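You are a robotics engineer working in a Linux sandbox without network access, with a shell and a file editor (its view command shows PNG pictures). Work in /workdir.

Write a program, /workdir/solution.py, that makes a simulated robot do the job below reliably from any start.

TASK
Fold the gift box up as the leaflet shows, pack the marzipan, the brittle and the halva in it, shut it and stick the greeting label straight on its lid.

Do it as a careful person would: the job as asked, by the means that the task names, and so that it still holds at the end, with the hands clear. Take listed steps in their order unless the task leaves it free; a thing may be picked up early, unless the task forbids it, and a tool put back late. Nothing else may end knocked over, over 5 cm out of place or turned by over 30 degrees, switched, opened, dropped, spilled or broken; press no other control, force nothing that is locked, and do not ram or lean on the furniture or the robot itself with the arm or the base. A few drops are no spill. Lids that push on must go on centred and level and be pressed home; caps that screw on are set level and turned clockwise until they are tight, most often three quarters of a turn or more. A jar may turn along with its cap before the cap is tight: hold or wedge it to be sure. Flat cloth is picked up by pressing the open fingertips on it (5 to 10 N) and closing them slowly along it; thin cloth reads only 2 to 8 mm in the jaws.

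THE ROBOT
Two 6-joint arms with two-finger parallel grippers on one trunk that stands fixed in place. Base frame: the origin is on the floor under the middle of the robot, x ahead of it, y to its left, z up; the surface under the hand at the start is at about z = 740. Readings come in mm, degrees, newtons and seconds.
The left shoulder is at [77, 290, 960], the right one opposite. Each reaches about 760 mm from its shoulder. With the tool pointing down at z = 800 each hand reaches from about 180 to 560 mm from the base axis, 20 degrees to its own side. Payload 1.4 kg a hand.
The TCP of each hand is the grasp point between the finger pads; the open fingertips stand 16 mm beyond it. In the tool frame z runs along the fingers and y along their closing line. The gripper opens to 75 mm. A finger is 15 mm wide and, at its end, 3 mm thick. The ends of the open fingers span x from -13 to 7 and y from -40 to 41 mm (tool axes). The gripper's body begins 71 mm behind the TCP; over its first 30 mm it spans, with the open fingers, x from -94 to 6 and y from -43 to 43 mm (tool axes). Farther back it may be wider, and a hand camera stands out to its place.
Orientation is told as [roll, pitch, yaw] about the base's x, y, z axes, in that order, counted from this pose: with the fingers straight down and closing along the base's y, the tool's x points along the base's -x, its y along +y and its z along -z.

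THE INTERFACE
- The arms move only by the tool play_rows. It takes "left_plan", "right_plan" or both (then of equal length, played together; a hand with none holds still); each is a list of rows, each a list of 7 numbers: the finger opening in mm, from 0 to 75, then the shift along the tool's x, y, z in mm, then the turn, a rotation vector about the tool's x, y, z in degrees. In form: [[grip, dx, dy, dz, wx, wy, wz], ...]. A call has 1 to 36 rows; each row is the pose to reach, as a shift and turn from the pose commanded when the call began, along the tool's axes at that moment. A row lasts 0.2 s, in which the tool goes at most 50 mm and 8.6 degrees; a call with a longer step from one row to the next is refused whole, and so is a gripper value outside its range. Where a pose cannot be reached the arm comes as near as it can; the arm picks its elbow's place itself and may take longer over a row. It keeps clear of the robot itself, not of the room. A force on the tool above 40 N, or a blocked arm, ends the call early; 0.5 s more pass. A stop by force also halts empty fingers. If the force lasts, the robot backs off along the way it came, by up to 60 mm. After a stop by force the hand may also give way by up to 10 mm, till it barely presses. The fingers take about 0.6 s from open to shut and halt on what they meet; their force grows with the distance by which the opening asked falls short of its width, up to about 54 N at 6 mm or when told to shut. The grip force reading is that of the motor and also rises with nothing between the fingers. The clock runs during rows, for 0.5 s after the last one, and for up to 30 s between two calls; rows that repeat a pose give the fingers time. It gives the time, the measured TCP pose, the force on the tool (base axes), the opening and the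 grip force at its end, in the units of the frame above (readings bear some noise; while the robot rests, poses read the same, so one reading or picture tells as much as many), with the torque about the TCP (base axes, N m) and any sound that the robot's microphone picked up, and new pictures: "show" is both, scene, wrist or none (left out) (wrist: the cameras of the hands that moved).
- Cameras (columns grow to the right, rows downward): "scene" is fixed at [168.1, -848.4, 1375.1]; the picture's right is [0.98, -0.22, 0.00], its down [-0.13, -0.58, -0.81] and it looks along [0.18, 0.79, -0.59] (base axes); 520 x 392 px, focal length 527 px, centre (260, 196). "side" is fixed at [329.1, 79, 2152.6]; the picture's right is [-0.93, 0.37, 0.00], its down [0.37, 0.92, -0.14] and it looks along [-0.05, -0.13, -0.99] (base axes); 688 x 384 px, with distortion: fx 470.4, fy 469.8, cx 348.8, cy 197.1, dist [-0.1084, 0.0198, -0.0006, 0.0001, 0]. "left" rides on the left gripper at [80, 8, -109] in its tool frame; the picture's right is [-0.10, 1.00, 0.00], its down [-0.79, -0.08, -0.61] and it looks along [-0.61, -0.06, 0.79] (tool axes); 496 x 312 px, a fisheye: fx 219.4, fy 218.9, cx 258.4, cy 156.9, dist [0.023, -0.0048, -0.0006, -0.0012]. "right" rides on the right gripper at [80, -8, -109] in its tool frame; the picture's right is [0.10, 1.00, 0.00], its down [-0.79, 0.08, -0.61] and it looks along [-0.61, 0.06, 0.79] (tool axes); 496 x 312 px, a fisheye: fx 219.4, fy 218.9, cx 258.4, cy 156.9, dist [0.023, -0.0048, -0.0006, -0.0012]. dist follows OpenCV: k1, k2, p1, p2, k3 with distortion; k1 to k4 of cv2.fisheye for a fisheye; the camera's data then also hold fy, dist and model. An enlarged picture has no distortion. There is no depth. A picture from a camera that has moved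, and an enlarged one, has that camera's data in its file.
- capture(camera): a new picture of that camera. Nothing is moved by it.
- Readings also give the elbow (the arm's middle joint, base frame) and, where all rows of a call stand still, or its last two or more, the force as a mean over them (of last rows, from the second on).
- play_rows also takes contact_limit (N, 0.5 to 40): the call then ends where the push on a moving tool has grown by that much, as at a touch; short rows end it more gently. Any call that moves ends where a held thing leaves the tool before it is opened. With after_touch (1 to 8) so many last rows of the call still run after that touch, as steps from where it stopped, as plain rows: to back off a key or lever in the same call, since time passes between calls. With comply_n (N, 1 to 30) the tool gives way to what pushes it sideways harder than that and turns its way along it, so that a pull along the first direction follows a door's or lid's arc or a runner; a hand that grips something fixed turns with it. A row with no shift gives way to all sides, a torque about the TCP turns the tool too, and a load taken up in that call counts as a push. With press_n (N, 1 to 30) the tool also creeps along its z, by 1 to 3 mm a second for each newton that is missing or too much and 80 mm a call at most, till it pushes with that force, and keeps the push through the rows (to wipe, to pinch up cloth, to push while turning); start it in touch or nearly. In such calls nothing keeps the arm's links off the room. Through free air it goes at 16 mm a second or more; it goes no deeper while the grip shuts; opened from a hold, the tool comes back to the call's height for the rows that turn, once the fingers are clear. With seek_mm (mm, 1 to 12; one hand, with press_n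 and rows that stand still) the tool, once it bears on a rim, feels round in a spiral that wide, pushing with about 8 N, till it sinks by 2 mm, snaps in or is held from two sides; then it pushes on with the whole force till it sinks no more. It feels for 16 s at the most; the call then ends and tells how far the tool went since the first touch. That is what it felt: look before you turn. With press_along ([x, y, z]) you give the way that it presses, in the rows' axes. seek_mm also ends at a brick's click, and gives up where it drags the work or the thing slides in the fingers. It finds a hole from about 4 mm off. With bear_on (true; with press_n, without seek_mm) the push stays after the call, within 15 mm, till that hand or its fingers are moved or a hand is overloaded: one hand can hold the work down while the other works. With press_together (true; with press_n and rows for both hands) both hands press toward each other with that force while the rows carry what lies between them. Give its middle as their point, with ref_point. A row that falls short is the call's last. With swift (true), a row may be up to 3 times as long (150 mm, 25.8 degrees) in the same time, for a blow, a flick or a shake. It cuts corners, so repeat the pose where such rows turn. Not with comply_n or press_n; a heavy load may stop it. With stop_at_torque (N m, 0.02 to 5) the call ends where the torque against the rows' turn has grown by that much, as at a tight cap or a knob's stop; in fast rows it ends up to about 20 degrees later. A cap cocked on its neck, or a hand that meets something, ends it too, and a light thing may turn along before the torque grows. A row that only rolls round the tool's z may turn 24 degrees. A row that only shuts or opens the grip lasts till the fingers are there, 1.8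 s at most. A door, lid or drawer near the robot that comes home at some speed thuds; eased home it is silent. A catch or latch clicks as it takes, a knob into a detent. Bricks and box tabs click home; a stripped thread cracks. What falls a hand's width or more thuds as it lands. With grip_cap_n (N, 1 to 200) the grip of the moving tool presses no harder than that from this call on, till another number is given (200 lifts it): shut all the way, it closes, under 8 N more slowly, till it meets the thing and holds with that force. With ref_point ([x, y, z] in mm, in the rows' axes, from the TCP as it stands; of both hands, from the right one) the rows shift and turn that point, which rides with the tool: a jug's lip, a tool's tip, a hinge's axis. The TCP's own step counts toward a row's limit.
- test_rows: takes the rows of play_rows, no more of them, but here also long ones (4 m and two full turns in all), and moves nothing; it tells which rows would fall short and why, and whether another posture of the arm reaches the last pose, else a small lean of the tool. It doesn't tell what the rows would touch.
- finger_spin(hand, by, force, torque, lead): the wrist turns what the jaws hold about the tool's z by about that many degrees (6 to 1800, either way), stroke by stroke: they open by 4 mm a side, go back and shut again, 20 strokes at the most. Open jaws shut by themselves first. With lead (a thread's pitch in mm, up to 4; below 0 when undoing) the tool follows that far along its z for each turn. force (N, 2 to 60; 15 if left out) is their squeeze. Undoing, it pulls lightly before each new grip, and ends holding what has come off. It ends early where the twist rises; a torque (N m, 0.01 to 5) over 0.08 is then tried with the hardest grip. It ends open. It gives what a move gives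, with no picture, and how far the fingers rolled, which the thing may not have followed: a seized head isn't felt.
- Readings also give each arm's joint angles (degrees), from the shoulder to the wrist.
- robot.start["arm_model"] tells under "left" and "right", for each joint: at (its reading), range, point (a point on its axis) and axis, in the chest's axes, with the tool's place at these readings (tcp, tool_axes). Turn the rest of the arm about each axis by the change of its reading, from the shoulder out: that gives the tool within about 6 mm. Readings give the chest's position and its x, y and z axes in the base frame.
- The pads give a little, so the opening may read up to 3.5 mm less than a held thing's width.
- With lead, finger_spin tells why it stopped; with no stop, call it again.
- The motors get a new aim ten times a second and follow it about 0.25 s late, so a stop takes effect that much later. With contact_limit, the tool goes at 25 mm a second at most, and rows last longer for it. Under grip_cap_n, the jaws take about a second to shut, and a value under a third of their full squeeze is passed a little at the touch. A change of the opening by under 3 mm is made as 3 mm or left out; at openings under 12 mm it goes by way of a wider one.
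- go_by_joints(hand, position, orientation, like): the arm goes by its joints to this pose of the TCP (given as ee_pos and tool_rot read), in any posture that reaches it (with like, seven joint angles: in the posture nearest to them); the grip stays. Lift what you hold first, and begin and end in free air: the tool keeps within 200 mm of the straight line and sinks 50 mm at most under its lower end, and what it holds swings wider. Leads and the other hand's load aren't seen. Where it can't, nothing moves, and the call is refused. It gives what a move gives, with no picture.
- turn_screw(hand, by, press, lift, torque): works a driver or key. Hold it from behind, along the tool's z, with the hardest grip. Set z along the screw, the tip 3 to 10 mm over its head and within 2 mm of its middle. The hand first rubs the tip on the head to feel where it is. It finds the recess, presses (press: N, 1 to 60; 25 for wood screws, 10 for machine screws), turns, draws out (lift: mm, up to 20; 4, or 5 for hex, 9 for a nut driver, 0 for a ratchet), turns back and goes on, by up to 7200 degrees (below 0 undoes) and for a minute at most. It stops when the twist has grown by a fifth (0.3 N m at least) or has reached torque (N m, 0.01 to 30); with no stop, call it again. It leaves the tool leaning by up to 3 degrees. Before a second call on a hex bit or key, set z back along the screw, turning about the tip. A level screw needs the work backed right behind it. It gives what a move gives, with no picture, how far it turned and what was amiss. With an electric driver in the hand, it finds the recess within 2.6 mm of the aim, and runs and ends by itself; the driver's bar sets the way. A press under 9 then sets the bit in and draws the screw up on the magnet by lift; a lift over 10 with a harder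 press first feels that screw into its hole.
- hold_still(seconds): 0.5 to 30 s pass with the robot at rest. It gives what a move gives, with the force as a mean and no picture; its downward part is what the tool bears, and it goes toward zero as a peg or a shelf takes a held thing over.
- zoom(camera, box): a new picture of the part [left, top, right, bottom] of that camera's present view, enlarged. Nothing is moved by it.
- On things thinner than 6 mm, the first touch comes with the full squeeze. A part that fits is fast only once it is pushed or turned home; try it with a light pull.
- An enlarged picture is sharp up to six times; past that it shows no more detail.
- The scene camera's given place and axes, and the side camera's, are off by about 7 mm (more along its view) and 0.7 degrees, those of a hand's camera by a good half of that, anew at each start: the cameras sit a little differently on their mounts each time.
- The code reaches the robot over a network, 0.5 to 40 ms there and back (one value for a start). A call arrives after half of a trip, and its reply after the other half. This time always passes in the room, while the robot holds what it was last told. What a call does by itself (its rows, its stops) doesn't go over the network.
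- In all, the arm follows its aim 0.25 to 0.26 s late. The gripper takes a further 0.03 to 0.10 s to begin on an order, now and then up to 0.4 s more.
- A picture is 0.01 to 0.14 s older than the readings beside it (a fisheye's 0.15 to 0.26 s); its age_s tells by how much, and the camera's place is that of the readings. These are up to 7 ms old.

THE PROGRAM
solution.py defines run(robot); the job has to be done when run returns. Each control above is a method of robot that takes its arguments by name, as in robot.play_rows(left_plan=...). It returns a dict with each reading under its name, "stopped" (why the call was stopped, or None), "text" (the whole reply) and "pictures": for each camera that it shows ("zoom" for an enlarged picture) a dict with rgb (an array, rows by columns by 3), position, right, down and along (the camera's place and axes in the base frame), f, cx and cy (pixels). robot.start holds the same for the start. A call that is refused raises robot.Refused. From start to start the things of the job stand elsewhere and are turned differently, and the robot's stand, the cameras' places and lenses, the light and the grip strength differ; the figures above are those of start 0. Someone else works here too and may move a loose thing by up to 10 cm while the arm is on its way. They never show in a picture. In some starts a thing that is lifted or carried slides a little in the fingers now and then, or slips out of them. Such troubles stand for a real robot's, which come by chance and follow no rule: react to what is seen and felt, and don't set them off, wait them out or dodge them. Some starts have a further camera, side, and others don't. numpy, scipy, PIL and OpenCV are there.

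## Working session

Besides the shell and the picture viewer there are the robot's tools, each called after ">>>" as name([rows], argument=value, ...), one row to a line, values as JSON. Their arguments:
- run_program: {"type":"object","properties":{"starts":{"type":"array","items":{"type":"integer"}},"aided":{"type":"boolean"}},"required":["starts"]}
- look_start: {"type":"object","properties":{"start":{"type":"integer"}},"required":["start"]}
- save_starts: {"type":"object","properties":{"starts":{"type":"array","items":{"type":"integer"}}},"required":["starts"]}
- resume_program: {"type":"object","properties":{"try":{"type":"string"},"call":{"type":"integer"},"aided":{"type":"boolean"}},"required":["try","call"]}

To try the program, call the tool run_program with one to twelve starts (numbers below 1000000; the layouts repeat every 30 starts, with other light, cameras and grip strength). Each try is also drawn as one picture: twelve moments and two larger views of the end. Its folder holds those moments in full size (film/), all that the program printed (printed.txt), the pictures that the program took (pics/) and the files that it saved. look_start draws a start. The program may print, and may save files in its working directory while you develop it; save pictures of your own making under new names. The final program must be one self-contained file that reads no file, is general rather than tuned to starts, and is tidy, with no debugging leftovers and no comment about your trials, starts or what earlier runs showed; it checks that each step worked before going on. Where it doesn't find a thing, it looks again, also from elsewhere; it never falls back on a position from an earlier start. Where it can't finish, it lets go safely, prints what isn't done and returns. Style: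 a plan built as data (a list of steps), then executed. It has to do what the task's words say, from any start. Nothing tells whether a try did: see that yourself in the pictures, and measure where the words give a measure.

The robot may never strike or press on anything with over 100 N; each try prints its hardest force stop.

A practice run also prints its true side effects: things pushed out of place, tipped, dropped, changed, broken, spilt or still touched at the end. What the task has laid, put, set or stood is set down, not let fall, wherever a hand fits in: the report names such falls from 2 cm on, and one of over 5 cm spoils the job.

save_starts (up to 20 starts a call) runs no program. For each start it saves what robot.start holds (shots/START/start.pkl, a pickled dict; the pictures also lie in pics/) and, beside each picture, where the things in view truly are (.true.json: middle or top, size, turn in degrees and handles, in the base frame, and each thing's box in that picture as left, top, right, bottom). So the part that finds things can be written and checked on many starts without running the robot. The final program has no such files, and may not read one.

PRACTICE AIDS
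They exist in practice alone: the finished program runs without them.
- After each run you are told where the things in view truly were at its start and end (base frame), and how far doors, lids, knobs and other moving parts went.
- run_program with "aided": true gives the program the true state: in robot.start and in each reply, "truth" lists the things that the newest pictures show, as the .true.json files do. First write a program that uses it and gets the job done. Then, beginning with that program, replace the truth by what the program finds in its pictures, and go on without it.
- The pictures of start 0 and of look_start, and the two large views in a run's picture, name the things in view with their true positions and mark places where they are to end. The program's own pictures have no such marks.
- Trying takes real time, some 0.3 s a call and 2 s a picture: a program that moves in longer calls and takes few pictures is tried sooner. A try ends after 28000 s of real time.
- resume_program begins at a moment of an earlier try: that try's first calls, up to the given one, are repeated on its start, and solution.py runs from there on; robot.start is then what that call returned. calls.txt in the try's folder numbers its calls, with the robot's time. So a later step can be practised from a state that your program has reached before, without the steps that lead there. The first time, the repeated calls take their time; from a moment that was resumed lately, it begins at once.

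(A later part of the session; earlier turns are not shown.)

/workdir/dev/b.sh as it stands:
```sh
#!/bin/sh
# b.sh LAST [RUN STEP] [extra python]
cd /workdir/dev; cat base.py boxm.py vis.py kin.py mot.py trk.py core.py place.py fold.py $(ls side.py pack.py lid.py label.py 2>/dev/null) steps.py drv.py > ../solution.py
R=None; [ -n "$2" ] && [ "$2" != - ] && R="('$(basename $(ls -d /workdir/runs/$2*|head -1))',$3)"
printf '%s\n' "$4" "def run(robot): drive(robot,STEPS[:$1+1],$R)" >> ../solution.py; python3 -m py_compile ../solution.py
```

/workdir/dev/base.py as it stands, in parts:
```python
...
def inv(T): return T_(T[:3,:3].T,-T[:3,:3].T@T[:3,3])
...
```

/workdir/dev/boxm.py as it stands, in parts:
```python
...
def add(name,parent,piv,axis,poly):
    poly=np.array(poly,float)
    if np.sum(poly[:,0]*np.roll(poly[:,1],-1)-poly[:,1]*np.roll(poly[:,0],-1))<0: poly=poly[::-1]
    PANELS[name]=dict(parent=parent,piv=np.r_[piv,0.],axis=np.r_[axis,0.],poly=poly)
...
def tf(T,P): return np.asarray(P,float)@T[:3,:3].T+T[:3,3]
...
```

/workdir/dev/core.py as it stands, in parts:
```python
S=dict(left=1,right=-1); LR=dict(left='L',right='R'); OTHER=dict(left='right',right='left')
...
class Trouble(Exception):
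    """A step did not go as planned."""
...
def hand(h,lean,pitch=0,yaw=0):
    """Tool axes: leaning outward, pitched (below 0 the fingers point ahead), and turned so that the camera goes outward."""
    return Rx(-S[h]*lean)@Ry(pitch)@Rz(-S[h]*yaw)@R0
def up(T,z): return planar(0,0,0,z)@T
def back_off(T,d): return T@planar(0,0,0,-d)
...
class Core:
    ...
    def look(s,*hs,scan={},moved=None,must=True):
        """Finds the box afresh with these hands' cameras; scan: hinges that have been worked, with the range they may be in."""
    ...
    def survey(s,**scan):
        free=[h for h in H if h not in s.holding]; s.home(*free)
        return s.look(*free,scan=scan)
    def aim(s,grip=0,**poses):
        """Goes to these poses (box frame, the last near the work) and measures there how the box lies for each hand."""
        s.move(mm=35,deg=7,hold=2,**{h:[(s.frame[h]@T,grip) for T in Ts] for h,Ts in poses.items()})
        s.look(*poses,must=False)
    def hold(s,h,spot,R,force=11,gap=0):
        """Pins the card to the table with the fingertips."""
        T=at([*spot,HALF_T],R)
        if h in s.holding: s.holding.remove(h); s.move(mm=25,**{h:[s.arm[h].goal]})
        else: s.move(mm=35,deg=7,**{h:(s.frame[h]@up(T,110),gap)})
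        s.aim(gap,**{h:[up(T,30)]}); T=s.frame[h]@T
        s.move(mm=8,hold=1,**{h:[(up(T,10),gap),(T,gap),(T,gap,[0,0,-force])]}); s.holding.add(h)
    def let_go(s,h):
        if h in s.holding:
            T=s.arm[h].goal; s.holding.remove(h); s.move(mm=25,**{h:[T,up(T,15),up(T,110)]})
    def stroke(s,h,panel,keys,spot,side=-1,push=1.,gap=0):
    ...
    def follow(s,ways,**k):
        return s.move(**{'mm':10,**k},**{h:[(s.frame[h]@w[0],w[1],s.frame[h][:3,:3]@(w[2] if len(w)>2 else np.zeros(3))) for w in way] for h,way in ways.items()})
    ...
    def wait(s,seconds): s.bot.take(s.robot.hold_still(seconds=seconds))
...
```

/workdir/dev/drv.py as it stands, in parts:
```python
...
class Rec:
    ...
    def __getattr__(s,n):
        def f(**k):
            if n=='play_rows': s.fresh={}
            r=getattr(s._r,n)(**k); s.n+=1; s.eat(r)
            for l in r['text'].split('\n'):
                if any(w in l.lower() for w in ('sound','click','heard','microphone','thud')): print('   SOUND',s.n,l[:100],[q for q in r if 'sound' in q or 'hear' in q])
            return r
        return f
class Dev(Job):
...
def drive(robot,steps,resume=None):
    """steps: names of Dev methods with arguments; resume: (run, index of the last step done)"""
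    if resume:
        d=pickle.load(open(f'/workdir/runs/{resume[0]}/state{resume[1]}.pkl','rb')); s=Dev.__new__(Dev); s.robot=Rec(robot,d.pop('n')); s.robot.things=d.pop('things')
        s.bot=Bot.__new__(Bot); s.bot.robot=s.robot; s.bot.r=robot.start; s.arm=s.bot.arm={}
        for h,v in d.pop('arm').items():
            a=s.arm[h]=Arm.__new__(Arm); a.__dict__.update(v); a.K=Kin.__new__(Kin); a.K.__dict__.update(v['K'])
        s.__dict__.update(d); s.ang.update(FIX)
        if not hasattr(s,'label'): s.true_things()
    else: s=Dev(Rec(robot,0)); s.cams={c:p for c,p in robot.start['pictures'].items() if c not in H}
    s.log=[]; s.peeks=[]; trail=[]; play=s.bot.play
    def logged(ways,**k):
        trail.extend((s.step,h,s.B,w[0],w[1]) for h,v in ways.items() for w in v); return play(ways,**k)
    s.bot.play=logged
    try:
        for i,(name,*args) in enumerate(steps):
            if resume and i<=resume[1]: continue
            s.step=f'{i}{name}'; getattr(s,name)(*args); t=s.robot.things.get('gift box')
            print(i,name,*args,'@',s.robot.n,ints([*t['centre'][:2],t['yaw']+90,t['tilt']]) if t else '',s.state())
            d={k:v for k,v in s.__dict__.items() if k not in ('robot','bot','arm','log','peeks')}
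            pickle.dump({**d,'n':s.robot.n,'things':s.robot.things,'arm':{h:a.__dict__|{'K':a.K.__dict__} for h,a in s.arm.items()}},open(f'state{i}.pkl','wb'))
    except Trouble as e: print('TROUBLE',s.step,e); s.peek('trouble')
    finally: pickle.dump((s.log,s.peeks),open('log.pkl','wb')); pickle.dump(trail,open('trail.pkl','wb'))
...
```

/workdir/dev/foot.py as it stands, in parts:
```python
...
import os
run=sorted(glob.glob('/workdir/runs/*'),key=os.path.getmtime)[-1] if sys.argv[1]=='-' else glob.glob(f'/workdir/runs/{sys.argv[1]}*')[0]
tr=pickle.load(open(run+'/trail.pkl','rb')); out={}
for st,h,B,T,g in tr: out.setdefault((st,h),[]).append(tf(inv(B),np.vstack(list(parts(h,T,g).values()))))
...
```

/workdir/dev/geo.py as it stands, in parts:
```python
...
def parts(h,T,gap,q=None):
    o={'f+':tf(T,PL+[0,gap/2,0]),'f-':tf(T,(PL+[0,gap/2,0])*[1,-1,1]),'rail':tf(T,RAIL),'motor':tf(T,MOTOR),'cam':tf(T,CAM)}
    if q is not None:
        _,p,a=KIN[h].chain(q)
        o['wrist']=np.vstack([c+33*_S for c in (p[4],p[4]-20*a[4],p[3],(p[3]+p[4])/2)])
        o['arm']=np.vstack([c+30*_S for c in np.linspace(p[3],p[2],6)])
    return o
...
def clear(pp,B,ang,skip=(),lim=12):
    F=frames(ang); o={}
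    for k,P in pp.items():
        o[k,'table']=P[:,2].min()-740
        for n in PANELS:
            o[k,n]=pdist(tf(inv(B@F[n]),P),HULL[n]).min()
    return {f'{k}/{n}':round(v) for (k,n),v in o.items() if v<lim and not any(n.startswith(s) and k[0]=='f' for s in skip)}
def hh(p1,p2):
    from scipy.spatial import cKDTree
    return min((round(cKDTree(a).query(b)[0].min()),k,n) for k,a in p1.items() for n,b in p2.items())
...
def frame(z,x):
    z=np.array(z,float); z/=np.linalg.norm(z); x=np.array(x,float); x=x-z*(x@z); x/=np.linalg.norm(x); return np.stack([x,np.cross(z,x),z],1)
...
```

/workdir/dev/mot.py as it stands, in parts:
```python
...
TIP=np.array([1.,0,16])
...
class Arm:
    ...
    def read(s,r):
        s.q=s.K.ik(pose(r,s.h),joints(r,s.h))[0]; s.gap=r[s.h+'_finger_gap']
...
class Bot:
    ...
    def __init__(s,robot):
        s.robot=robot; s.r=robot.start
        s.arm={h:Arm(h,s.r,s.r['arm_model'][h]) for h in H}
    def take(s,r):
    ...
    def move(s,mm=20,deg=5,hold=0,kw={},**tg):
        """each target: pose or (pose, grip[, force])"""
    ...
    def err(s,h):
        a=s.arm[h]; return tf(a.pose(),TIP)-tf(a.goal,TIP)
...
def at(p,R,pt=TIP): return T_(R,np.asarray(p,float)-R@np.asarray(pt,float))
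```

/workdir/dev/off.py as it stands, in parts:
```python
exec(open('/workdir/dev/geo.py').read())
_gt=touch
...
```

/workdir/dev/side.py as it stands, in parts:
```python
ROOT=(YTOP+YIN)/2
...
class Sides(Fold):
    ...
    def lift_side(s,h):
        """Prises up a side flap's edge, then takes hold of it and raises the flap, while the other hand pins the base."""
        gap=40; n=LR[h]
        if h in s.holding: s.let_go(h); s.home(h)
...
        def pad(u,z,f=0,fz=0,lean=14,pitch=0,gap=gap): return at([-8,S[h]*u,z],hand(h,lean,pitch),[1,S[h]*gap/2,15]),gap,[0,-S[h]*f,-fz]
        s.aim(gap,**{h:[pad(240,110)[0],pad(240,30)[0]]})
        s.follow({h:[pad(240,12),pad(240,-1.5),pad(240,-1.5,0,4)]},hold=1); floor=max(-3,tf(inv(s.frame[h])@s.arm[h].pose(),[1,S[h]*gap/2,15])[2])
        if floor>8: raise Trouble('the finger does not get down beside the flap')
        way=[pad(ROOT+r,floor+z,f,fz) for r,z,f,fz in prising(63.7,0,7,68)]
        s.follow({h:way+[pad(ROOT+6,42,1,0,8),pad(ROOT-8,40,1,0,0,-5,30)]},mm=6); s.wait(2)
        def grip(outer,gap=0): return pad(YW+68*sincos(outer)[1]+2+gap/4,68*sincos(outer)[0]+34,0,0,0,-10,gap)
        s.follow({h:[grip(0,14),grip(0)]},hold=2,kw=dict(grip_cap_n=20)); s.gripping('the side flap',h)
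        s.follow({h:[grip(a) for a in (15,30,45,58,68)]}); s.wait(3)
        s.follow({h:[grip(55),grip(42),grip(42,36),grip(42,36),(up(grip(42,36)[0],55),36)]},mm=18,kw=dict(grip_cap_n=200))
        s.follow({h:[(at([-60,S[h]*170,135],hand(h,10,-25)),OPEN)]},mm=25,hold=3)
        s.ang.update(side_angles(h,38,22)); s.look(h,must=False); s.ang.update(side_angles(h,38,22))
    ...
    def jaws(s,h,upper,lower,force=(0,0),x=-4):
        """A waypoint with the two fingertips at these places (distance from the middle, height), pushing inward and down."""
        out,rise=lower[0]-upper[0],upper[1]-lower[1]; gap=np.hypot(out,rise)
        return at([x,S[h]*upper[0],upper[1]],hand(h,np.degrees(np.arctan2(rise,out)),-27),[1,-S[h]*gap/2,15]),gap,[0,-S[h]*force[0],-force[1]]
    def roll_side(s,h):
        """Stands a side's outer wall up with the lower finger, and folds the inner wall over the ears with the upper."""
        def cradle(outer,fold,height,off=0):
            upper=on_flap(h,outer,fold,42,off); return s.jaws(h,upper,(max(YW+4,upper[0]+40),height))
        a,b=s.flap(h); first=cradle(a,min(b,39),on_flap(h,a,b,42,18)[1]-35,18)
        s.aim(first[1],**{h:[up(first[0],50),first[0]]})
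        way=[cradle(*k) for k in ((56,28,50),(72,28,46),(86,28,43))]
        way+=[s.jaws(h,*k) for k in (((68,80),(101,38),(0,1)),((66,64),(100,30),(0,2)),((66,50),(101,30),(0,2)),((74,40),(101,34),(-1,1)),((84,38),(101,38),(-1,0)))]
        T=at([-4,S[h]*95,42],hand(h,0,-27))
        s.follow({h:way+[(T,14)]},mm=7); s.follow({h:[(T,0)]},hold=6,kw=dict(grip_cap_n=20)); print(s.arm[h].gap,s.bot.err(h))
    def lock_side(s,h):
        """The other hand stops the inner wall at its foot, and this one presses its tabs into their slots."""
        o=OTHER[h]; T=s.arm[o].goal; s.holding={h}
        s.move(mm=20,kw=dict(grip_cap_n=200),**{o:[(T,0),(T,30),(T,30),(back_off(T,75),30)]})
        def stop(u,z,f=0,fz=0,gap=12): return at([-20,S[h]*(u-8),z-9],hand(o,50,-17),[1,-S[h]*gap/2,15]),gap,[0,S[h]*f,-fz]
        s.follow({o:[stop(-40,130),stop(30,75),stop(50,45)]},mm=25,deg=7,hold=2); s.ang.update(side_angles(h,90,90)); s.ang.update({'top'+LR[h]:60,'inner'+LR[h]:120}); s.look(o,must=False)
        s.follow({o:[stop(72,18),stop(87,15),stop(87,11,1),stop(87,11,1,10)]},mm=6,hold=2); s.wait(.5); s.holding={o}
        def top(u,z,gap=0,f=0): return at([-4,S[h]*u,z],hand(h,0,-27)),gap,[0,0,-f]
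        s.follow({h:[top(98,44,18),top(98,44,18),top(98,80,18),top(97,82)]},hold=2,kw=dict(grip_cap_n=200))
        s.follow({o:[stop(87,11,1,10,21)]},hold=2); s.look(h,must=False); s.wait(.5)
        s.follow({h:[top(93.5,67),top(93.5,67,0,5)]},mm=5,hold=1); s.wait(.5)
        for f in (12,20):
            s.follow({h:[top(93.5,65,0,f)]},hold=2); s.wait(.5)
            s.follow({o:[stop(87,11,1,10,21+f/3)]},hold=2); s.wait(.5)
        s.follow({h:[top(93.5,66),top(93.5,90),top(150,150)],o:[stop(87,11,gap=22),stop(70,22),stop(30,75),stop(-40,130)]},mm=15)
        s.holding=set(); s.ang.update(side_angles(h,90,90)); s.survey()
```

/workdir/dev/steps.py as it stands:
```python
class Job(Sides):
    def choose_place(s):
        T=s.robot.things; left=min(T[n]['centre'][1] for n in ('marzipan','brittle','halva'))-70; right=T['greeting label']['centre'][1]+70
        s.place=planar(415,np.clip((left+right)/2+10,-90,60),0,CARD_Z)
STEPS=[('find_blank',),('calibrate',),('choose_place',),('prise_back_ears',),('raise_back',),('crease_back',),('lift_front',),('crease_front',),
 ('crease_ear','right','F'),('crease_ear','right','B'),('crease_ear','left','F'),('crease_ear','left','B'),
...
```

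```bash
cd /workdir; python3 - <<'E'
p='/workdir/dev/side.py'; t=open(p).read()
i=t.index("        o=OTHER[h]; T=s.arm[o].goal")
t=t[:i]+'''        o=OTHER[h]; s.let_go(o); s.holding={h}; s.ang.update({'outer'+LR[h]:90,'top'+LR[h]:60,'inner'+LR[h]:120})
        def stop(u,z,f=0,gap=12,x=-20): return at([x,S[h]*(u-8),z-9],hand(o,50,-17),[1,-S[h]*gap/2,15]),gap,[0,S[h]*f/10,-f]
        def top(u,z,gap=0,f=0): return at([-4,S[h]*u,z],hand(h,0,-27)),gap,[0,0,-f]
        s.aim(12,**{o:[stop(-60,140,x=-55)[0],stop(30,85)[0],stop(50,45)[0]]})
        s.follow({o:[stop(72,18),stop(87,15),stop(87,11),stop(87,11,10)]},mm=6,hold=2); s.holding={o}
        s.follow({h:[top(98,44,18),top(98,44,18),top(98,80,18),top(97,82)]},hold=2,kw=dict(grip_cap_n=200))
        s.follow({o:[stop(87,11,10,21)]},hold=2); s.look(h,must=False); s.bot.heard.clear()
        s.follow({h:[top(93.5,67),top(93.5,67,0,4)]},mm=5,hold=1)
        for f,gap in ((14,25),(17,29),(20,33),(22,37)):
            s.follow({h:[top(93.5,65,0,f)]},hold=2); s.follow({o:[stop(87,11,10,gap)]},hold=3)
            if s.bot.heard.count('click')>1: break
        s.wait(.5); s.holding=set()
        s.follow({h:[top(93.5,66),top(93.5,90),top(150,150)],o:[stop(87,11,0,gap),stop(70,22),stop(30,85),stop(-60,140,x=-55)]},mm=15)
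        if 'click' not in s.bot.heard: raise Trouble('the tabs did not click')
        s.ang.update({'outer'+LR[h]:90,'top'+LR[h]:87,'inner'+LR[h]:92,'front':88,'back':88,'earF'+LR[h]:90,'earB'+LR[h]:90}); s.survey()
'''
t=t.replace("; print(s.arm[h].gap,s.bot.err(h))","\n        if not 6<s.arm[h].gap<13: raise Trouble('the side wall is not folded over the ears')")
open(p,'w').write(t)
p='/workdir/dev/core.py'; t=open(p).read()
t=t.replace("T=s.arm[h].goal; s.holding.remove(h); s.move(mm=25,**{h:[T,up(T,15),up(T,110)]})",
"""T=s.arm[h].goal; s.holding.remove(h); gap=s.arm[h].grip or 30*(s.arm[h].gap>1)
            s.move(mm=25,kw=dict(grip_cap_n=200),**{h:[T,(T,gap),(T,gap),back_off(T,15),up(back_off(T,70),50)]})""")
open(p,'w').write(t)
p='/workdir/dev/mot.py'; t=open(p).read()
t=t.replace("        s.r=r\n","        s.r=r; s.heard+=re.findall(r'\\w+',str(r.get('heard','')))\n").replace("s.robot=robot; s.r=robot.start\n","s.robot=robot; s.r=robot.start; s.heard=[]\n")
open(p,'w').write(t)
p='/workdir/dev/drv.py'; t=open(p).read()
t=t.replace("s.bot.r=robot.start;","s.bot.r=robot.start; s.bot.heard=[];").replace("trail.extend((s.step,h,s.B,w[0],w[1]) for h,v in ways.items() for w in v)","trail.extend((s.step,h,s.B,w[0],w[1],dict(s.ang),s.frame[h],s.robot.n,[(ways[g][min(i,len(ways[g])-1)][:2] if g in ways else (a.goal,a.grip)) for g,a in s.arm.items() if g!=h][0]) for h,v in ways.items() for i,w in enumerate(v))")
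t=t.replace("""            for l in r['text'].split('\\n'):
                if any(w in l.lower() for w in ('sound','click','heard','microphone','thud')): print('   SOUND',s.n,l[:100],[q for q in r if 'sound' in q or 'hear' in q])
""","            if 'heard' in r: print('   HEARD',s.n,repr(r['heard']))\n")
open(p,'w').write(t)
E
cat > dev/tchk.py <<'E'
exec(open('/workdir/dev/geo.py').read())
import os
run=sorted(glob.glob('/workdir/runs/*'),key=os.path.getmtime)[-1] if sys.argv[1]=='-' else glob.glob(f'/workdir/runs/{sys.argv[1]}*')[0]
trail=pickle.load(open(run+'/trail.pkl','rb')); lim=float(os.environ.get('L',5)); out={}; last={}
for step,h,B,T,g,ang,E,n,(To,go) in trail:
    if len(sys.argv)>2 and not any(step.startswith(a) for a in sys.argv[2:]): continue
    if h in last and np.abs(last[h]-T).max()<.01: continue
    last[h]=T; pp=parts(h,T,g); tip=tf(inv(E)@T,TIP)
    far={k:(P[np.linalg.norm(P-tf(T,TIP),axis=1)>g/2+32] if k[0]=='f' else P) for k,P in pp.items()}
    c=clear(far,E,ang,lim=lim)
    if np.linalg.norm(T[:3,3]-To[:3,3])<220:
        d=hh(pp,parts(h,To,go))
        if d[0]<16: c['HH']=d[0]
    for k,v in c.items():
        key=(step,h[0],k.replace('f+','f').replace('f-','f'))
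        if key not in out or v<out[key][0]: out[key]=(v,n,tip)
cur=None
for (step,h,k),(v,n,tip) in out.items():
    if step!=cur: print('\n'+step,end=': '); cur=step
    print(f"{h} {k}={v}@{n}({','.join(str(int(x)) for x in tip)})",end='; ')
E
dev/b.sh 20 072 16 "WATCH=('outerL','topL','innerL','front','back','earFL','earBL'); WCAM=('right','left'); FIX=dict(earFR=90,earBR=90)"; tail -3 dev/steps.py
```

```text
STEPS=[('find_blank',),('calibrate',),('choose_place',),('prise_back_ears',),('raise_back',),('crease_back',),('lift_front',),('crease_front',),
 ('crease_ear','right','F'),('crease_ear','right','B'),('crease_ear','left','F'),('crease_ear','left','B'),
 ('slide_box','right',370,420),('lift_side','right'),('hold_back_wall','left'),('roll_side','right'),('lock_side','right'),('slide_box','left',350,420),('lift_side','left'),('roll_side','left'),('lock_side','left')]
```

>>> resume_program(try="072_start7", call=256, aided=true)

```text
start 7: the program ran to its end; ended at 488 s after 30 calls; force stops 0; side effects: eid box is still touched; eid box left side is still touched; eid box left inner is still touched; eid box flap is still touched; picture: runs/073_start7/film.png
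truly, at the start (base frame, mm): gift box middle [317.0, -31.0, 741.0], turned -97.0 degrees; marzipan middle [570.0, 432.0, 757.0], turned 165.0 degrees; gift box inside top [321.0, -31.0, 743.0], turned -97.0 degrees; brittle middle [555.0, 351.0, 756.0], turned 169.0 degrees; halva middle [539.0, 271.0, 757.0], turned 173.0 degrees; greeting label middle [469.0, -362.0, 815.0], turned -106.0 degrees; gift box front wall middle [225.0, -19.0, 741.0], turned to 0.0 degrees (shut 90.0, open 0.0); gift box right front ear middle [211.0, -140.0, 741.0], turned to -0.0 degrees (shut 90.0, open 0.0); gift box right outer wall middle [301.0, -160.0, 741.0], turned to 0.0 degrees (shut 90.0, open 0.0); gift box right wall top middle [296.0, -194.0, 741.0], turned to 0.0 degrees (shut 90.0, open 0.0); gift box back wall middle [410.0, -43.0, 741.0], turned to -0.0 degrees (shut 90.0, open 0.0); gift box right back ear middle [393.0, -164.0, 741.0], turned to 0.0 degrees (shut 90.0, open 0.0); gift box left front ear middle [242.0, 102.0, 741.0], turned to -0.0 degrees (shut 90.0, open 0.0); gift box right inner wall middle [292.0, -228.0, 741.0], turned to 0.0 degrees (shut 90.0, open 0.0); gift box left outer wall middle [334.0, 98.0, 741.0], turned to 0.0 degrees (shut 90.0, open 0.0); gift box left wall top middle [339.0, 133.0, 741.0], turned to 0.0 degrees (shut 90.0, open 0.0)
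truly, at the end (base frame, mm): gift box middle [367.0, 4.0, 743.0], turned -89.0 degrees; marzipan middle [570.0, 432.0, 757.0], turned 165.0 degrees; gift box inside top [371.0, 4.0, 744.0], turned -89.0 degrees; brittle middle [555.0, 351.0, 756.0], turned 169.0 degrees; halva middle [539.0, 271.0, 757.0], turned 173.0 degrees; greeting label middle [469.0, -362.0, 815.0], turned -106.0 degrees; gift box left wall top middle [364.0, 99.0, 806.0], turned to 96.1 degrees (shut 90.0, open 0.0); gift box left inner wall middle [364.0, 86.0, 777.0], turned to 65.1 degrees (shut 90.0, open 0.0); gift box left outer wall middle [364.0, 103.0, 775.0], turned to 89.4 degrees (shut 90.0, open 0.0); gift box right inner wall middle [369.0, -87.0, 774.0], turned to 93.2 degrees (shut 90.0, open 0.0); gift box left front ear middle [329.0, 98.0, 775.0], turned to 89.5 degrees (shut 90.0, open 0.0); gift box right outer wall middle [369.0, -95.0, 773.0], turned to 89.5 degrees (shut 90.0, open 0.0); gift box right front ear middle [334.0, -92.0, 773.0], turned to 89.5 degrees (shut 90.0, open 0.0); gift box right wall top middle [369.0, -92.0, 805.0], turned to 86.1 degrees (shut 90.0, open 0.0); gift box front wall middle [304.0, 2.0, 774.0], turned to 87.9 degrees (shut 90.0, open 0.0); gift box back wall middle [431.0, 6.0, 774.0], turned to 85.5 degrees (shut 90.0, open 0.0)
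truly, parts that move: gift box front wall turns from 90 (shut) to 0 (open) degrees: 0 at the start, 0 to 87.9 on the way, 87.9 at the end; gift box right front ear turns from 90 (shut) to 0 (open) degrees: -0 at the start, -0 to 90 on the way, 89.5 at the end; gift box right outer wall turns from 90 (shut) to 0 (open) degrees: 0 at the start, 0 to 90.5 on the way, 89.5 at the end; gift box right wall top turns from 90 (shut) to 0 (open) degrees: 0 at the start, 0 to 86.7 on the way, 86.1 at the end; gift box back wall turns from 90 (shut) to 0 (open) degrees: -0 at the start, -0 to 91.2 on the way, 85.5 at the end; gift box right back ear turns from 90 (shut) to 0 (open) degrees: 0 at the start, 0 to 90 on the way, 89.5 at the end; gift box left front ear turns from 90 (shut) to 0 (open) degrees: -0 at the start, -0 to 89.6 on the way, 89.5 at the end; gift box right inner wall turns from 90 (shut) to 0 (open) degrees: 0 at the start, 0 to 123.4 on the way, 93.2 at the end
17 slide_box left 350 420 @ 256 364,1,2,0 FRONT=88 BACK=88 earBL=87 earBR=90 earFL=89 earFR=90 innerR=93 outerR=90 topR=86
  look#0 r 406 0.82 d9,-2,-0
  look#1 l 249 0.69 d9,-3,-0
   held 365,3,2  earBL=87 earFL=89 front=88 innerL=27 outerL=6 topL=58 e-1,7,8 e-1,-2,-2
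   held 366,4,1  back=85 earFL=88 front=88 innerL=7 outerL=63 topL=20 e-3,1,-10 e0,-1,-2
  look#2 l 464 0.79 d8,-4,-0 innerL=36(12) topL=9(30) lid=0(-8)
18 lift_side left @ 281 367,4,1,0 OUTERL=38 EARFL=87 EARBL=86 EARBR=90 back=85 earFR=90 front=88 innerL=12 innerR=93 lid=-8 outerR=90 topL=30 topR=86
  look#3 l 222 0.84 d8,-3,-0 innerL=36(12) topL=8(30) back=78(85)
TROUBLE 19roll_side the side wall is not folded over the ears
```

```bash
cd /workdir; python3 dev/tchk.py -
```

```text
18lift_side: r f/front=1@259(-4,-50,1); l rail/wingL=-1@263(-8,156,44); l f/wingL=-1@263(-7,141,39); l rail/tuck=4@271(-7,125,96); 
19roll_side: l f/innerL=-1@283(-3,101,70); l rail/innerL=-1@283(-3,89,69); 
```

```bash
cd /workdir; python3 - <<'E'
p='/workdir/dev/side.py'; t=open(p).read()
t=t.replace("s.hold(OTHER[h],(-4,-S[h]*50),hand(OTHER[h],25,0,90),16,66)","s.hold(OTHER[h],(0,-S[h]*42),hand(OTHER[h],24,0,90),16,56)")
t=t.replace("pad(ROOT+6,42,1,0,8),pad(ROOT-8,40,1,0,0,-5,30)","pad(ROOT+18,42,1,0,10,-12),pad(ROOT+6,42,1,0,6,-24),pad(ROOT-8,40,1,0,0,-25,30)").replace("+34,0,0,0,-10,gap)","+34,0,0,0,-25,gap)")
i=t.index("        way+=[s.jaws(h,*k) for k in (((68,80)"); j=t.index("        def stop(u,z")
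t=t[:i]+'''        way+=[s.jaws(h,*k) for k in (((68,80),(101,38),(0,1)),((64,64),(100,30),(0,2)),((61,48),(101,25),(0,2)),((66,32),(101,22),(-1,1)),((78,22),(101,20),(-1,0)))]
        T=at([-4,S[h]*95,19],hand(h,0,-27)); s.bot.heard.clear()
        s.follow({h:way},mm=7); s.follow({h:[(T,16),(T,0)]},hold=6,kw=dict(grip_cap_n=30)); s.wait(2)
        if not 6<s.arm[h].gap<13: raise Trouble('the side wall is not folded over the ears')
        s.ang.update({'outer'+LR[h]:90,'top'+LR[h]:87,'inner'+LR[h]:92,'earF'+LR[h]:90,'earB'+LR[h]:90})
    def lock_side(s,h):
        """Unless the tabs have clicked, the other hand stops the inner wall at its foot, and this one presses them into their slots."""
        o=OTHER[h]; T=s.arm[h].goal
        if s.bot.heard.count('click')>1:
            s.holding.add(h); s.let_go(h); s.let_go(o); s.ang.update(front=88,back=88); s.survey(); return
        s.move(mm=8,hold=3,**{h:[(T,16),(T,16),(up(T,24),16),(up(T,24),0)]}); s.let_go(o); s.holding={h}; s.ang.update({'top'+LR[h]:65,'inner'+LR[h]:115})
'''+t[j:]
t=t.replace("s.look(h,must=False); s.bot.heard.clear()","s.look(h,must=False)").replace("s.ang.update({'outer'+LR[h]:90,'top'+LR[h]:87,'inner'+LR[h]:92,'front':88,'back':88,'earF'+LR[h]:90,'earB'+LR[h]:90}); s.survey()","s.ang.update({'top'+LR[h]:87,'inner'+LR[h]:92,'front':88,'back':88}); s.survey()")
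open(p,'w').write(t)
E
dev/b.sh 20 072 16 "WATCH=('outerL','topL','innerL','front','back','earFL','earBL'); WCAM=('right','left'); FIX=dict(earFR=90,earBR=90)"
```

```text
(no output)
```

>>> resume_program(try="072_start7", call=256, aided=true)

```text
start 7: the program ran to its end; ended at 444 s after 3 calls; force stops 0; side effects: eid box flap is still touched; picture: runs/074_start7/film.png
truly, at the start (base frame, mm): gift box middle [317.0, -31.0, 741.0], turned -97.0 degrees; marzipan middle [570.0, 432.0, 757.0], turned 165.0 degrees; gift box inside top [321.0, -31.0, 743.0], turned -97.0 degrees; brittle middle [555.0, 351.0, 756.0], turned 169.0 degrees; halva middle [539.0, 271.0, 757.0], turned 173.0 degrees; greeting label middle [469.0, -362.0, 815.0], turned -106.0 degrees; gift box front wall middle [225.0, -19.0, 741.0], turned to 0.0 degrees (shut 90.0, open 0.0); gift box right front ear middle [211.0, -140.0, 741.0], turned to -0.0 degrees (shut 90.0, open 0.0); gift box right outer wall middle [301.0, -160.0, 741.0], turned to 0.0 degrees (shut 90.0, open 0.0); gift box right wall top middle [296.0, -194.0, 741.0], turned to 0.0 degrees (shut 90.0, open 0.0); gift box back wall middle [410.0, -43.0, 741.0], turned to -0.0 degrees (shut 90.0, open 0.0); gift box right back ear middle [393.0, -164.0, 741.0], turned to 0.0 degrees (shut 90.0, open 0.0); gift box left front ear middle [242.0, 102.0, 741.0], turned to -0.0 degrees (shut 90.0, open 0.0); gift box right inner wall middle [292.0, -228.0, 741.0], turned to 0.0 degrees (shut 90.0, open 0.0); gift box left outer wall middle [334.0, 98.0, 741.0], turned to 0.0 degrees (shut 90.0, open 0.0); gift box left wall top middle [339.0, 133.0, 741.0], turned to 0.0 degrees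 (shut 90.0, open 0.0)
truly, at the end (base frame, mm): gift box middle [364.0, 2.0, 742.0], turned -88.0 degrees; marzipan middle [570.0, 432.0, 757.0], turned 165.0 degrees; gift box inside top [368.0, 3.0, 744.0], turned -88.0 degrees; brittle middle [555.0, 351.0, 756.0], turned 169.0 degrees; halva middle [539.0, 271.0, 757.0], turned 173.0 degrees; greeting label middle [469.0, -362.0, 815.0], turned -106.0 degrees; gift box right wall top middle [369.0, -93.0, 806.0], turned to 86.2 degrees (shut 90.0, open 0.0); gift box right inner wall middle [368.0, -89.0, 775.0], turned to 93.1 degrees (shut 90.0, open 0.0); gift box right outer wall middle [369.0, -96.0, 774.0], turned to 89.6 degrees (shut 90.0, open 0.0); gift box right front ear middle [333.0, -94.0, 774.0], turned to 89.5 degrees (shut 90.0, open 0.0); gift box back wall middle [427.0, 5.0, 773.0], turned to 87.7 degrees (shut 90.0, open 0.0); gift box lid middle [432.0, 5.0, 864.0], turned to -0.2 degrees (shut 90.0, open 0.0); gift box front wall middle [302.0, 0.0, 775.0], turned to 87.7 degrees (shut 90.0, open 0.0); gift box right lid wing middle [438.0, -105.0, 865.0], turned to -1.0 degrees (shut 90.0, open 0.0); gift box left lid wing middle [428.0, 116.0, 865.0], turned to -0.3 degrees (shut 90.0, open 0.0); gift box left back ear middle [396.0, 100.0, 773.0], turned to 87.0 degrees (shut 90.0, open 0.0)
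truly, parts that move: gift box front wall turns from 90 (shut) to 0 (open) degrees: 0 at the start, 0 to 87.7 on the way, 87.7 at the end; gift box right front ear turns from 90 (shut) to 0 (open) degrees: -0 at the start, -0 to 89.5 on the way, 89.5 at the end; gift box right outer wall turns from 90 (shut) to 0 (open) degrees: 0 at the start, 0 to 89.6 on the way, 89.6 at the end; gift box right wall top turns from 90 (shut) to 0 (open) degrees: 0 at the start, 0 to 86.2 on the way, 86.2 at the end; gift box back wall turns from 90 (shut) to 0 (open) degrees: -0 at the start, -0 to 87.7 on the way, 87.7 at the end; gift box right back ear turns from 90 (shut) to 0 (open) degrees: 0 at the start, 0 to 0 on the way, 0 at the end; gift box left front ear turns from 90 (shut) to 0 (open) degrees: -0 at the start, -0 to 88.6 on the way, 88.6 at the end; gift box right inner wall turns from 90 (shut) to 0 (open) degrees: 0 at the start, 0 to 93.1 on the way, 93.1 at the end
17 slide_box left 350 420 @ 256 364,1,2,0 FRONT=88 BACK=88 EARFR=90 EARBR=90 earBL=87 earFL=89 innerR=93 outerR=90 topR=86
STOP stopped in row 4 (right hand): the arm was blocked (forearm on something outside); the commanded pose is now the measured one
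TROUBLE 18lift_side stopped in row 4 (right hand): the arm was blocked (forearm on something outside); the commanded pose is now the measured one
```

```bash
cd /workdir; wc dev/*.py; cat dev/b.sh; cat dev/base.py dev/boxm.py
```

```text
    36    112   1751 dev/base.py
    62    164   3232 dev/boxm.py
    22     61   1383 dev/cal.py
    10     21    449 dev/cal2.py
    32     94   1664 dev/cal3.py
    33     93   1691 dev/calfit.py
   117    588   8118 dev/core.py
    66    284   4640 dev/dbg.py
    71    418   5868 dev/drv.py
    24     61   1209 dev/e1.py
    27     86   1753 dev/e10.py
    13     58   1035 dev/e11.py
    23     66   1248 dev/e12.py
    18     73   1212 dev/e13.py
    22     82   1490 dev/e14.py
    15     45   1065 dev/e15.py
     9     27    915 dev/e16.py
    29     61   1527 dev/e2.py
    19     46   1098 dev/e3.py
    24     59   1328 dev/e4.py
    20     39   1198 dev/e5.py
    25     63   1425 dev/e6.py
     6     10    197 dev/e7.py
    21     50   1473 dev/e8.py
    14     54    987 dev/e9.py
    43    136   2874 dev/fingerfit.py
    91    461   7769 dev/fold.py
    11     38    614 dev/foot.py
    53    193   3297 dev/geo.py
    25    106   1442 dev/keys.py
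    31     94   1741 dev/kin.py
    11     45    811 dev/lay.py
    36    119   1707 dev/lib.py
   116    398   6432 dev/mot.py
    14     66   1151 dev/off.py
    58    136   3330 dev/old_vis.py
    33    128   2203 dev/ops.py
     9     22    391 dev/ortho.py
    37    180   2824 dev/place.py
    17     54   1098 dev/plan.py
    10     28    752 dev/probe.py
    17     65   1129 dev/sh2.py
    17     52    916 dev/show.py
    68    314   5732 dev/side.py
     7     16    723 dev/steps.py
    20     82   1102 dev/tchk.py
   159    597  10365 dev/trk.py
    30     84   1885 dev/vis.py
  1671   6129 108244 total
#!/bin/sh
# b.sh LAST [RUN STEP] [extra python]
cd /workdir/dev; cat base.py boxm.py vis.py kin.py mot.py trk.py core.py place.py fold.py $(ls side.py pack.py lid.py label.py 2>/dev/null) steps.py drv.py > ../solution.py
R=None; [ -n "$2" ] && [ "$2" != - ] && R="('$(basename $(ls -d /workdir/runs/$2*|head -1))',$3)"
printf '%s\n' "$4" "def run(robot): drive(robot,STEPS[:$1+1],$R)" >> ../solution.py; python3 -m py_compile ../solution.py
import numpy as np, cv2, re, time, pickle, json
from scipy.spatial.transform import Rotation as Rot
R0=np.diag([-1.,1.,-1.])
def rpy2R(r): return Rot.from_euler('xyz',r,degrees=True).as_matrix()@R0
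def R2rpy(R): return Rot.from_matrix(R@R0.T).as_euler('xyz',degrees=True)
def rv(v): return Rot.from_rotvec(np.asarray(v,float),degrees=True).as_matrix()
def logR(R): return Rot.from_matrix(R).as_rotvec(degrees=True)
def T_(R,p):
    T=np.eye(4); T[:3,:3]=R; T[:3,3]=p; return T
def inv(T): return T_(T[:3,:3].T,-T[:3,:3].T@T[:3,3])
def Rx(a): return rv([a,0,0])
def Ry(a): return rv([0,a,0])
def Rz(a): return rv([0,0,a])
def interp(A,B,s):
    return T_(A[:3,:3]@rv(s*logR(A[:3,:3].T@B[:3,:3])),A[:3,3]*(1-s)+B[:3,3]*s)
def pose(r,h): return T_(rpy2R(r[h+'_tool_rot']),r[h+'_ee_pos'])
def camT(p): return T_(np.stack([p['right'],p['down'],p['along']],1),p['position'])
def project(p,P,T=None):
    if T is None: T=camT(p)
    Q=(np.asarray(P,float)-T[:3,3])@T[:3,:3]
    f=p['f']; fy=p.get('fy',f)
    if p.get('model')=='fisheye':
        r=np.hypot(Q[...,0],Q[...,1])+1e-9; th=np.arctan2(r,Q[...,2]); k=p['dist']
        d=th*(1+k[0]*th**2+k[1]*th**4+k[2]*th**6+k[3]*th**8)/r
        x,y=Q[...,0]*d,Q[...,1]*d
    else:
        x,y=Q[...,0]/Q[...,2],Q[...,1]/Q[...,2]
        if 'dist' in p:
            k=p['dist']; r2=x*x+y*y; d=1+k[0]*r2+k[1]*r2**2+k[4]*r2**3
            x,y=x*d+2*k[2]*x*y+k[3]*(r2+2*x*x),y*d+k[2]*(r2+2*y*y)+2*k[3]*x*y
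    return np.stack([f*x+p['cx'],fy*y+p['cy']],-1)
def loadpic(fn):
    p=json.load(open(fn.replace('.png','.json')))
    p={k:(np.array(v) if isinstance(v,list) else v) for k,v in p.items()}
    p['rgb']=cv2.imread(fn)[:,:,::-1].copy(); return p
np.set_printoptions(precision=1,suppress=True,linewidth=200)
# ---- the blank, flat, in the box frame: x to the lid, y to the left, z up from the card's middle plane
HALF_T=1.4
XW,XL,XT=61.6,124.6,244.3
YW,YTOP,YIN,YEAR,YWING=98.35,161.3,168.0,95.0,87.1
def mir(pts,sx=1,sy=1):
    p=np.array(pts,float)*[sx,sy]
    return p if sx*sy>0 else p[::-1]
def sym(pts):
    p=np.array(pts,float); return np.vstack([p,(p*[1,-1])[::-1]])
EAR=[(64.5,95),(121.7,95),(119.4,127),(105.8,151.8),(68.5,151.8),(64.5,148)]
WING=[(126.5,87.1),(237.2,87.1),(218.3,140.6),(178.3,140.6),(161.3,131.4),(146.3,119.7),(138.3,111.8),(132,103),(128,95)]
PANELS={}
def add(name,parent,piv,axis,poly):
    poly=np.array(poly,float)
    if np.sum(poly[:,0]*np.roll(poly[:,1],-1)-poly[:,1]*np.roll(poly[:,0],-1))<0: poly=poly[::-1]
    PANELS[name]=dict(parent=parent,piv=np.r_[piv,0.],axis=np.r_[axis,0.],poly=poly)
add('base',None,(0,0),(1,0),sym([(-XW,YW),(XW,YW)]))
add('front','base',(-XW,0),(0,1),sym([(-XW,YEAR),(-124,YEAR),(-124,10),(-117,7),(-114,2)]))
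add('back','base',(XW,0),(0,-1),sym([(XW,YEAR),(XL,YEAR)]))
add('lid','back',(XL,0),(0,-1),sym([(XL,YWING),(XT,YWING)]))
add('tuck','lid',(XT,0),(0,-1),sym([(XT,82.5),(283,82.3),(291.5,78.6),(297.2,71.4),(300.6,62)]))
for s,n in ((1,'L'),(-1,'R')):
    add('outer'+n,'base',(0,s*YW),(s,0),mir([(-62.5,YW),(62.5,YW),(62.5,YTOP),(-62.5,YTOP)],1,s))
    add('top'+n,'outer'+n,(0,s*YTOP),(s,0),mir([(-58,YTOP),(58,YTOP),(58,YIN),(-58,YIN)],1,s))
    add('inner'+n,'top'+n,(0,s*YIN),(s,0),mir([(-58,YIN),(58,YIN),(55.3,228.3),(-55.3,228.3)],1,s))
    add('earF'+n,'front',(0,s*YEAR),(s,0),mir(EAR,-1,s))
    add('earB'+n,'back',(0,s*YEAR),(s,0),mir(EAR,1,s))
    add('wing'+n,'lid',(0,s*YWING),(s,0),mir(WING,1,s))
def frames(ang):
    F={}
    for n,p in PANELS.items():
        if p['parent'] is None: F[n]=np.eye(4); continue
        R=rv(p['axis']*ang.get(n,0.))
        F[n]=F[p['parent']]@T_(R,p['piv']-R@p['piv'])
    return F
def tf(T,P): return np.asarray(P,float)@T[:3,:3].T+T[:3,3]
def flat_outline(step=4.):
    pts,nrm=[],[]
    polys=[p['poly'].astype(np.float32) for p in PANELS.values()]
    for poly in polys:
        for a,b in zip(poly,np.roll(poly,-1,0)):
            L=np.linalg.norm(b-a)
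            if L<6: continue
            d=(b-a)/L; n=np.array([d[1],-d[0]])
            for s in np.linspace(2.5,L-2.5,max(1,int(L/step))):
                q=a+d*s
                if abs(q[1])>227 and 19<abs(q[0])<45: continue
                if all(cv2.pointPolygonTest(o,tuple(float(v) for v in q+n*k),False)<0 for o in polys for k in (1,7)):
                    pts.append(q); nrm.append(n)
    z=np.zeros((len(pts),1))
    return np.hstack([pts,z]),np.hstack([nrm,z])
def sample(img,u):
    u=(u-.5).astype(np.float32)
    return cv2.remap(img,u[...,0],u[...,1],cv2.INTER_LINEAR,borderMode=cv2.BORDER_CONSTANT,borderValue=np.nan)
def delta(x): return T_(rv(x[3:6]),x[:3])
def draw_box(img,p,B,ang,C=None,scale=1,col=(255,0,255)):
    F=frames(ang)
    for n,q in PANELS.items():
        poly=q['poly']; pts=np.vstack([np.linspace(a,b,6) for a,b in zip(poly,np.roll(poly,-1,0))])
        u=project(p,tf(B@F[n],np.c_[pts,np.full(len(pts),HALF_T)]),C)*scale-.5
        cv2.polylines(img,[(u*16).astype(np.int32)],True,col,1,cv2.LINE_AA,4)
    return img
```

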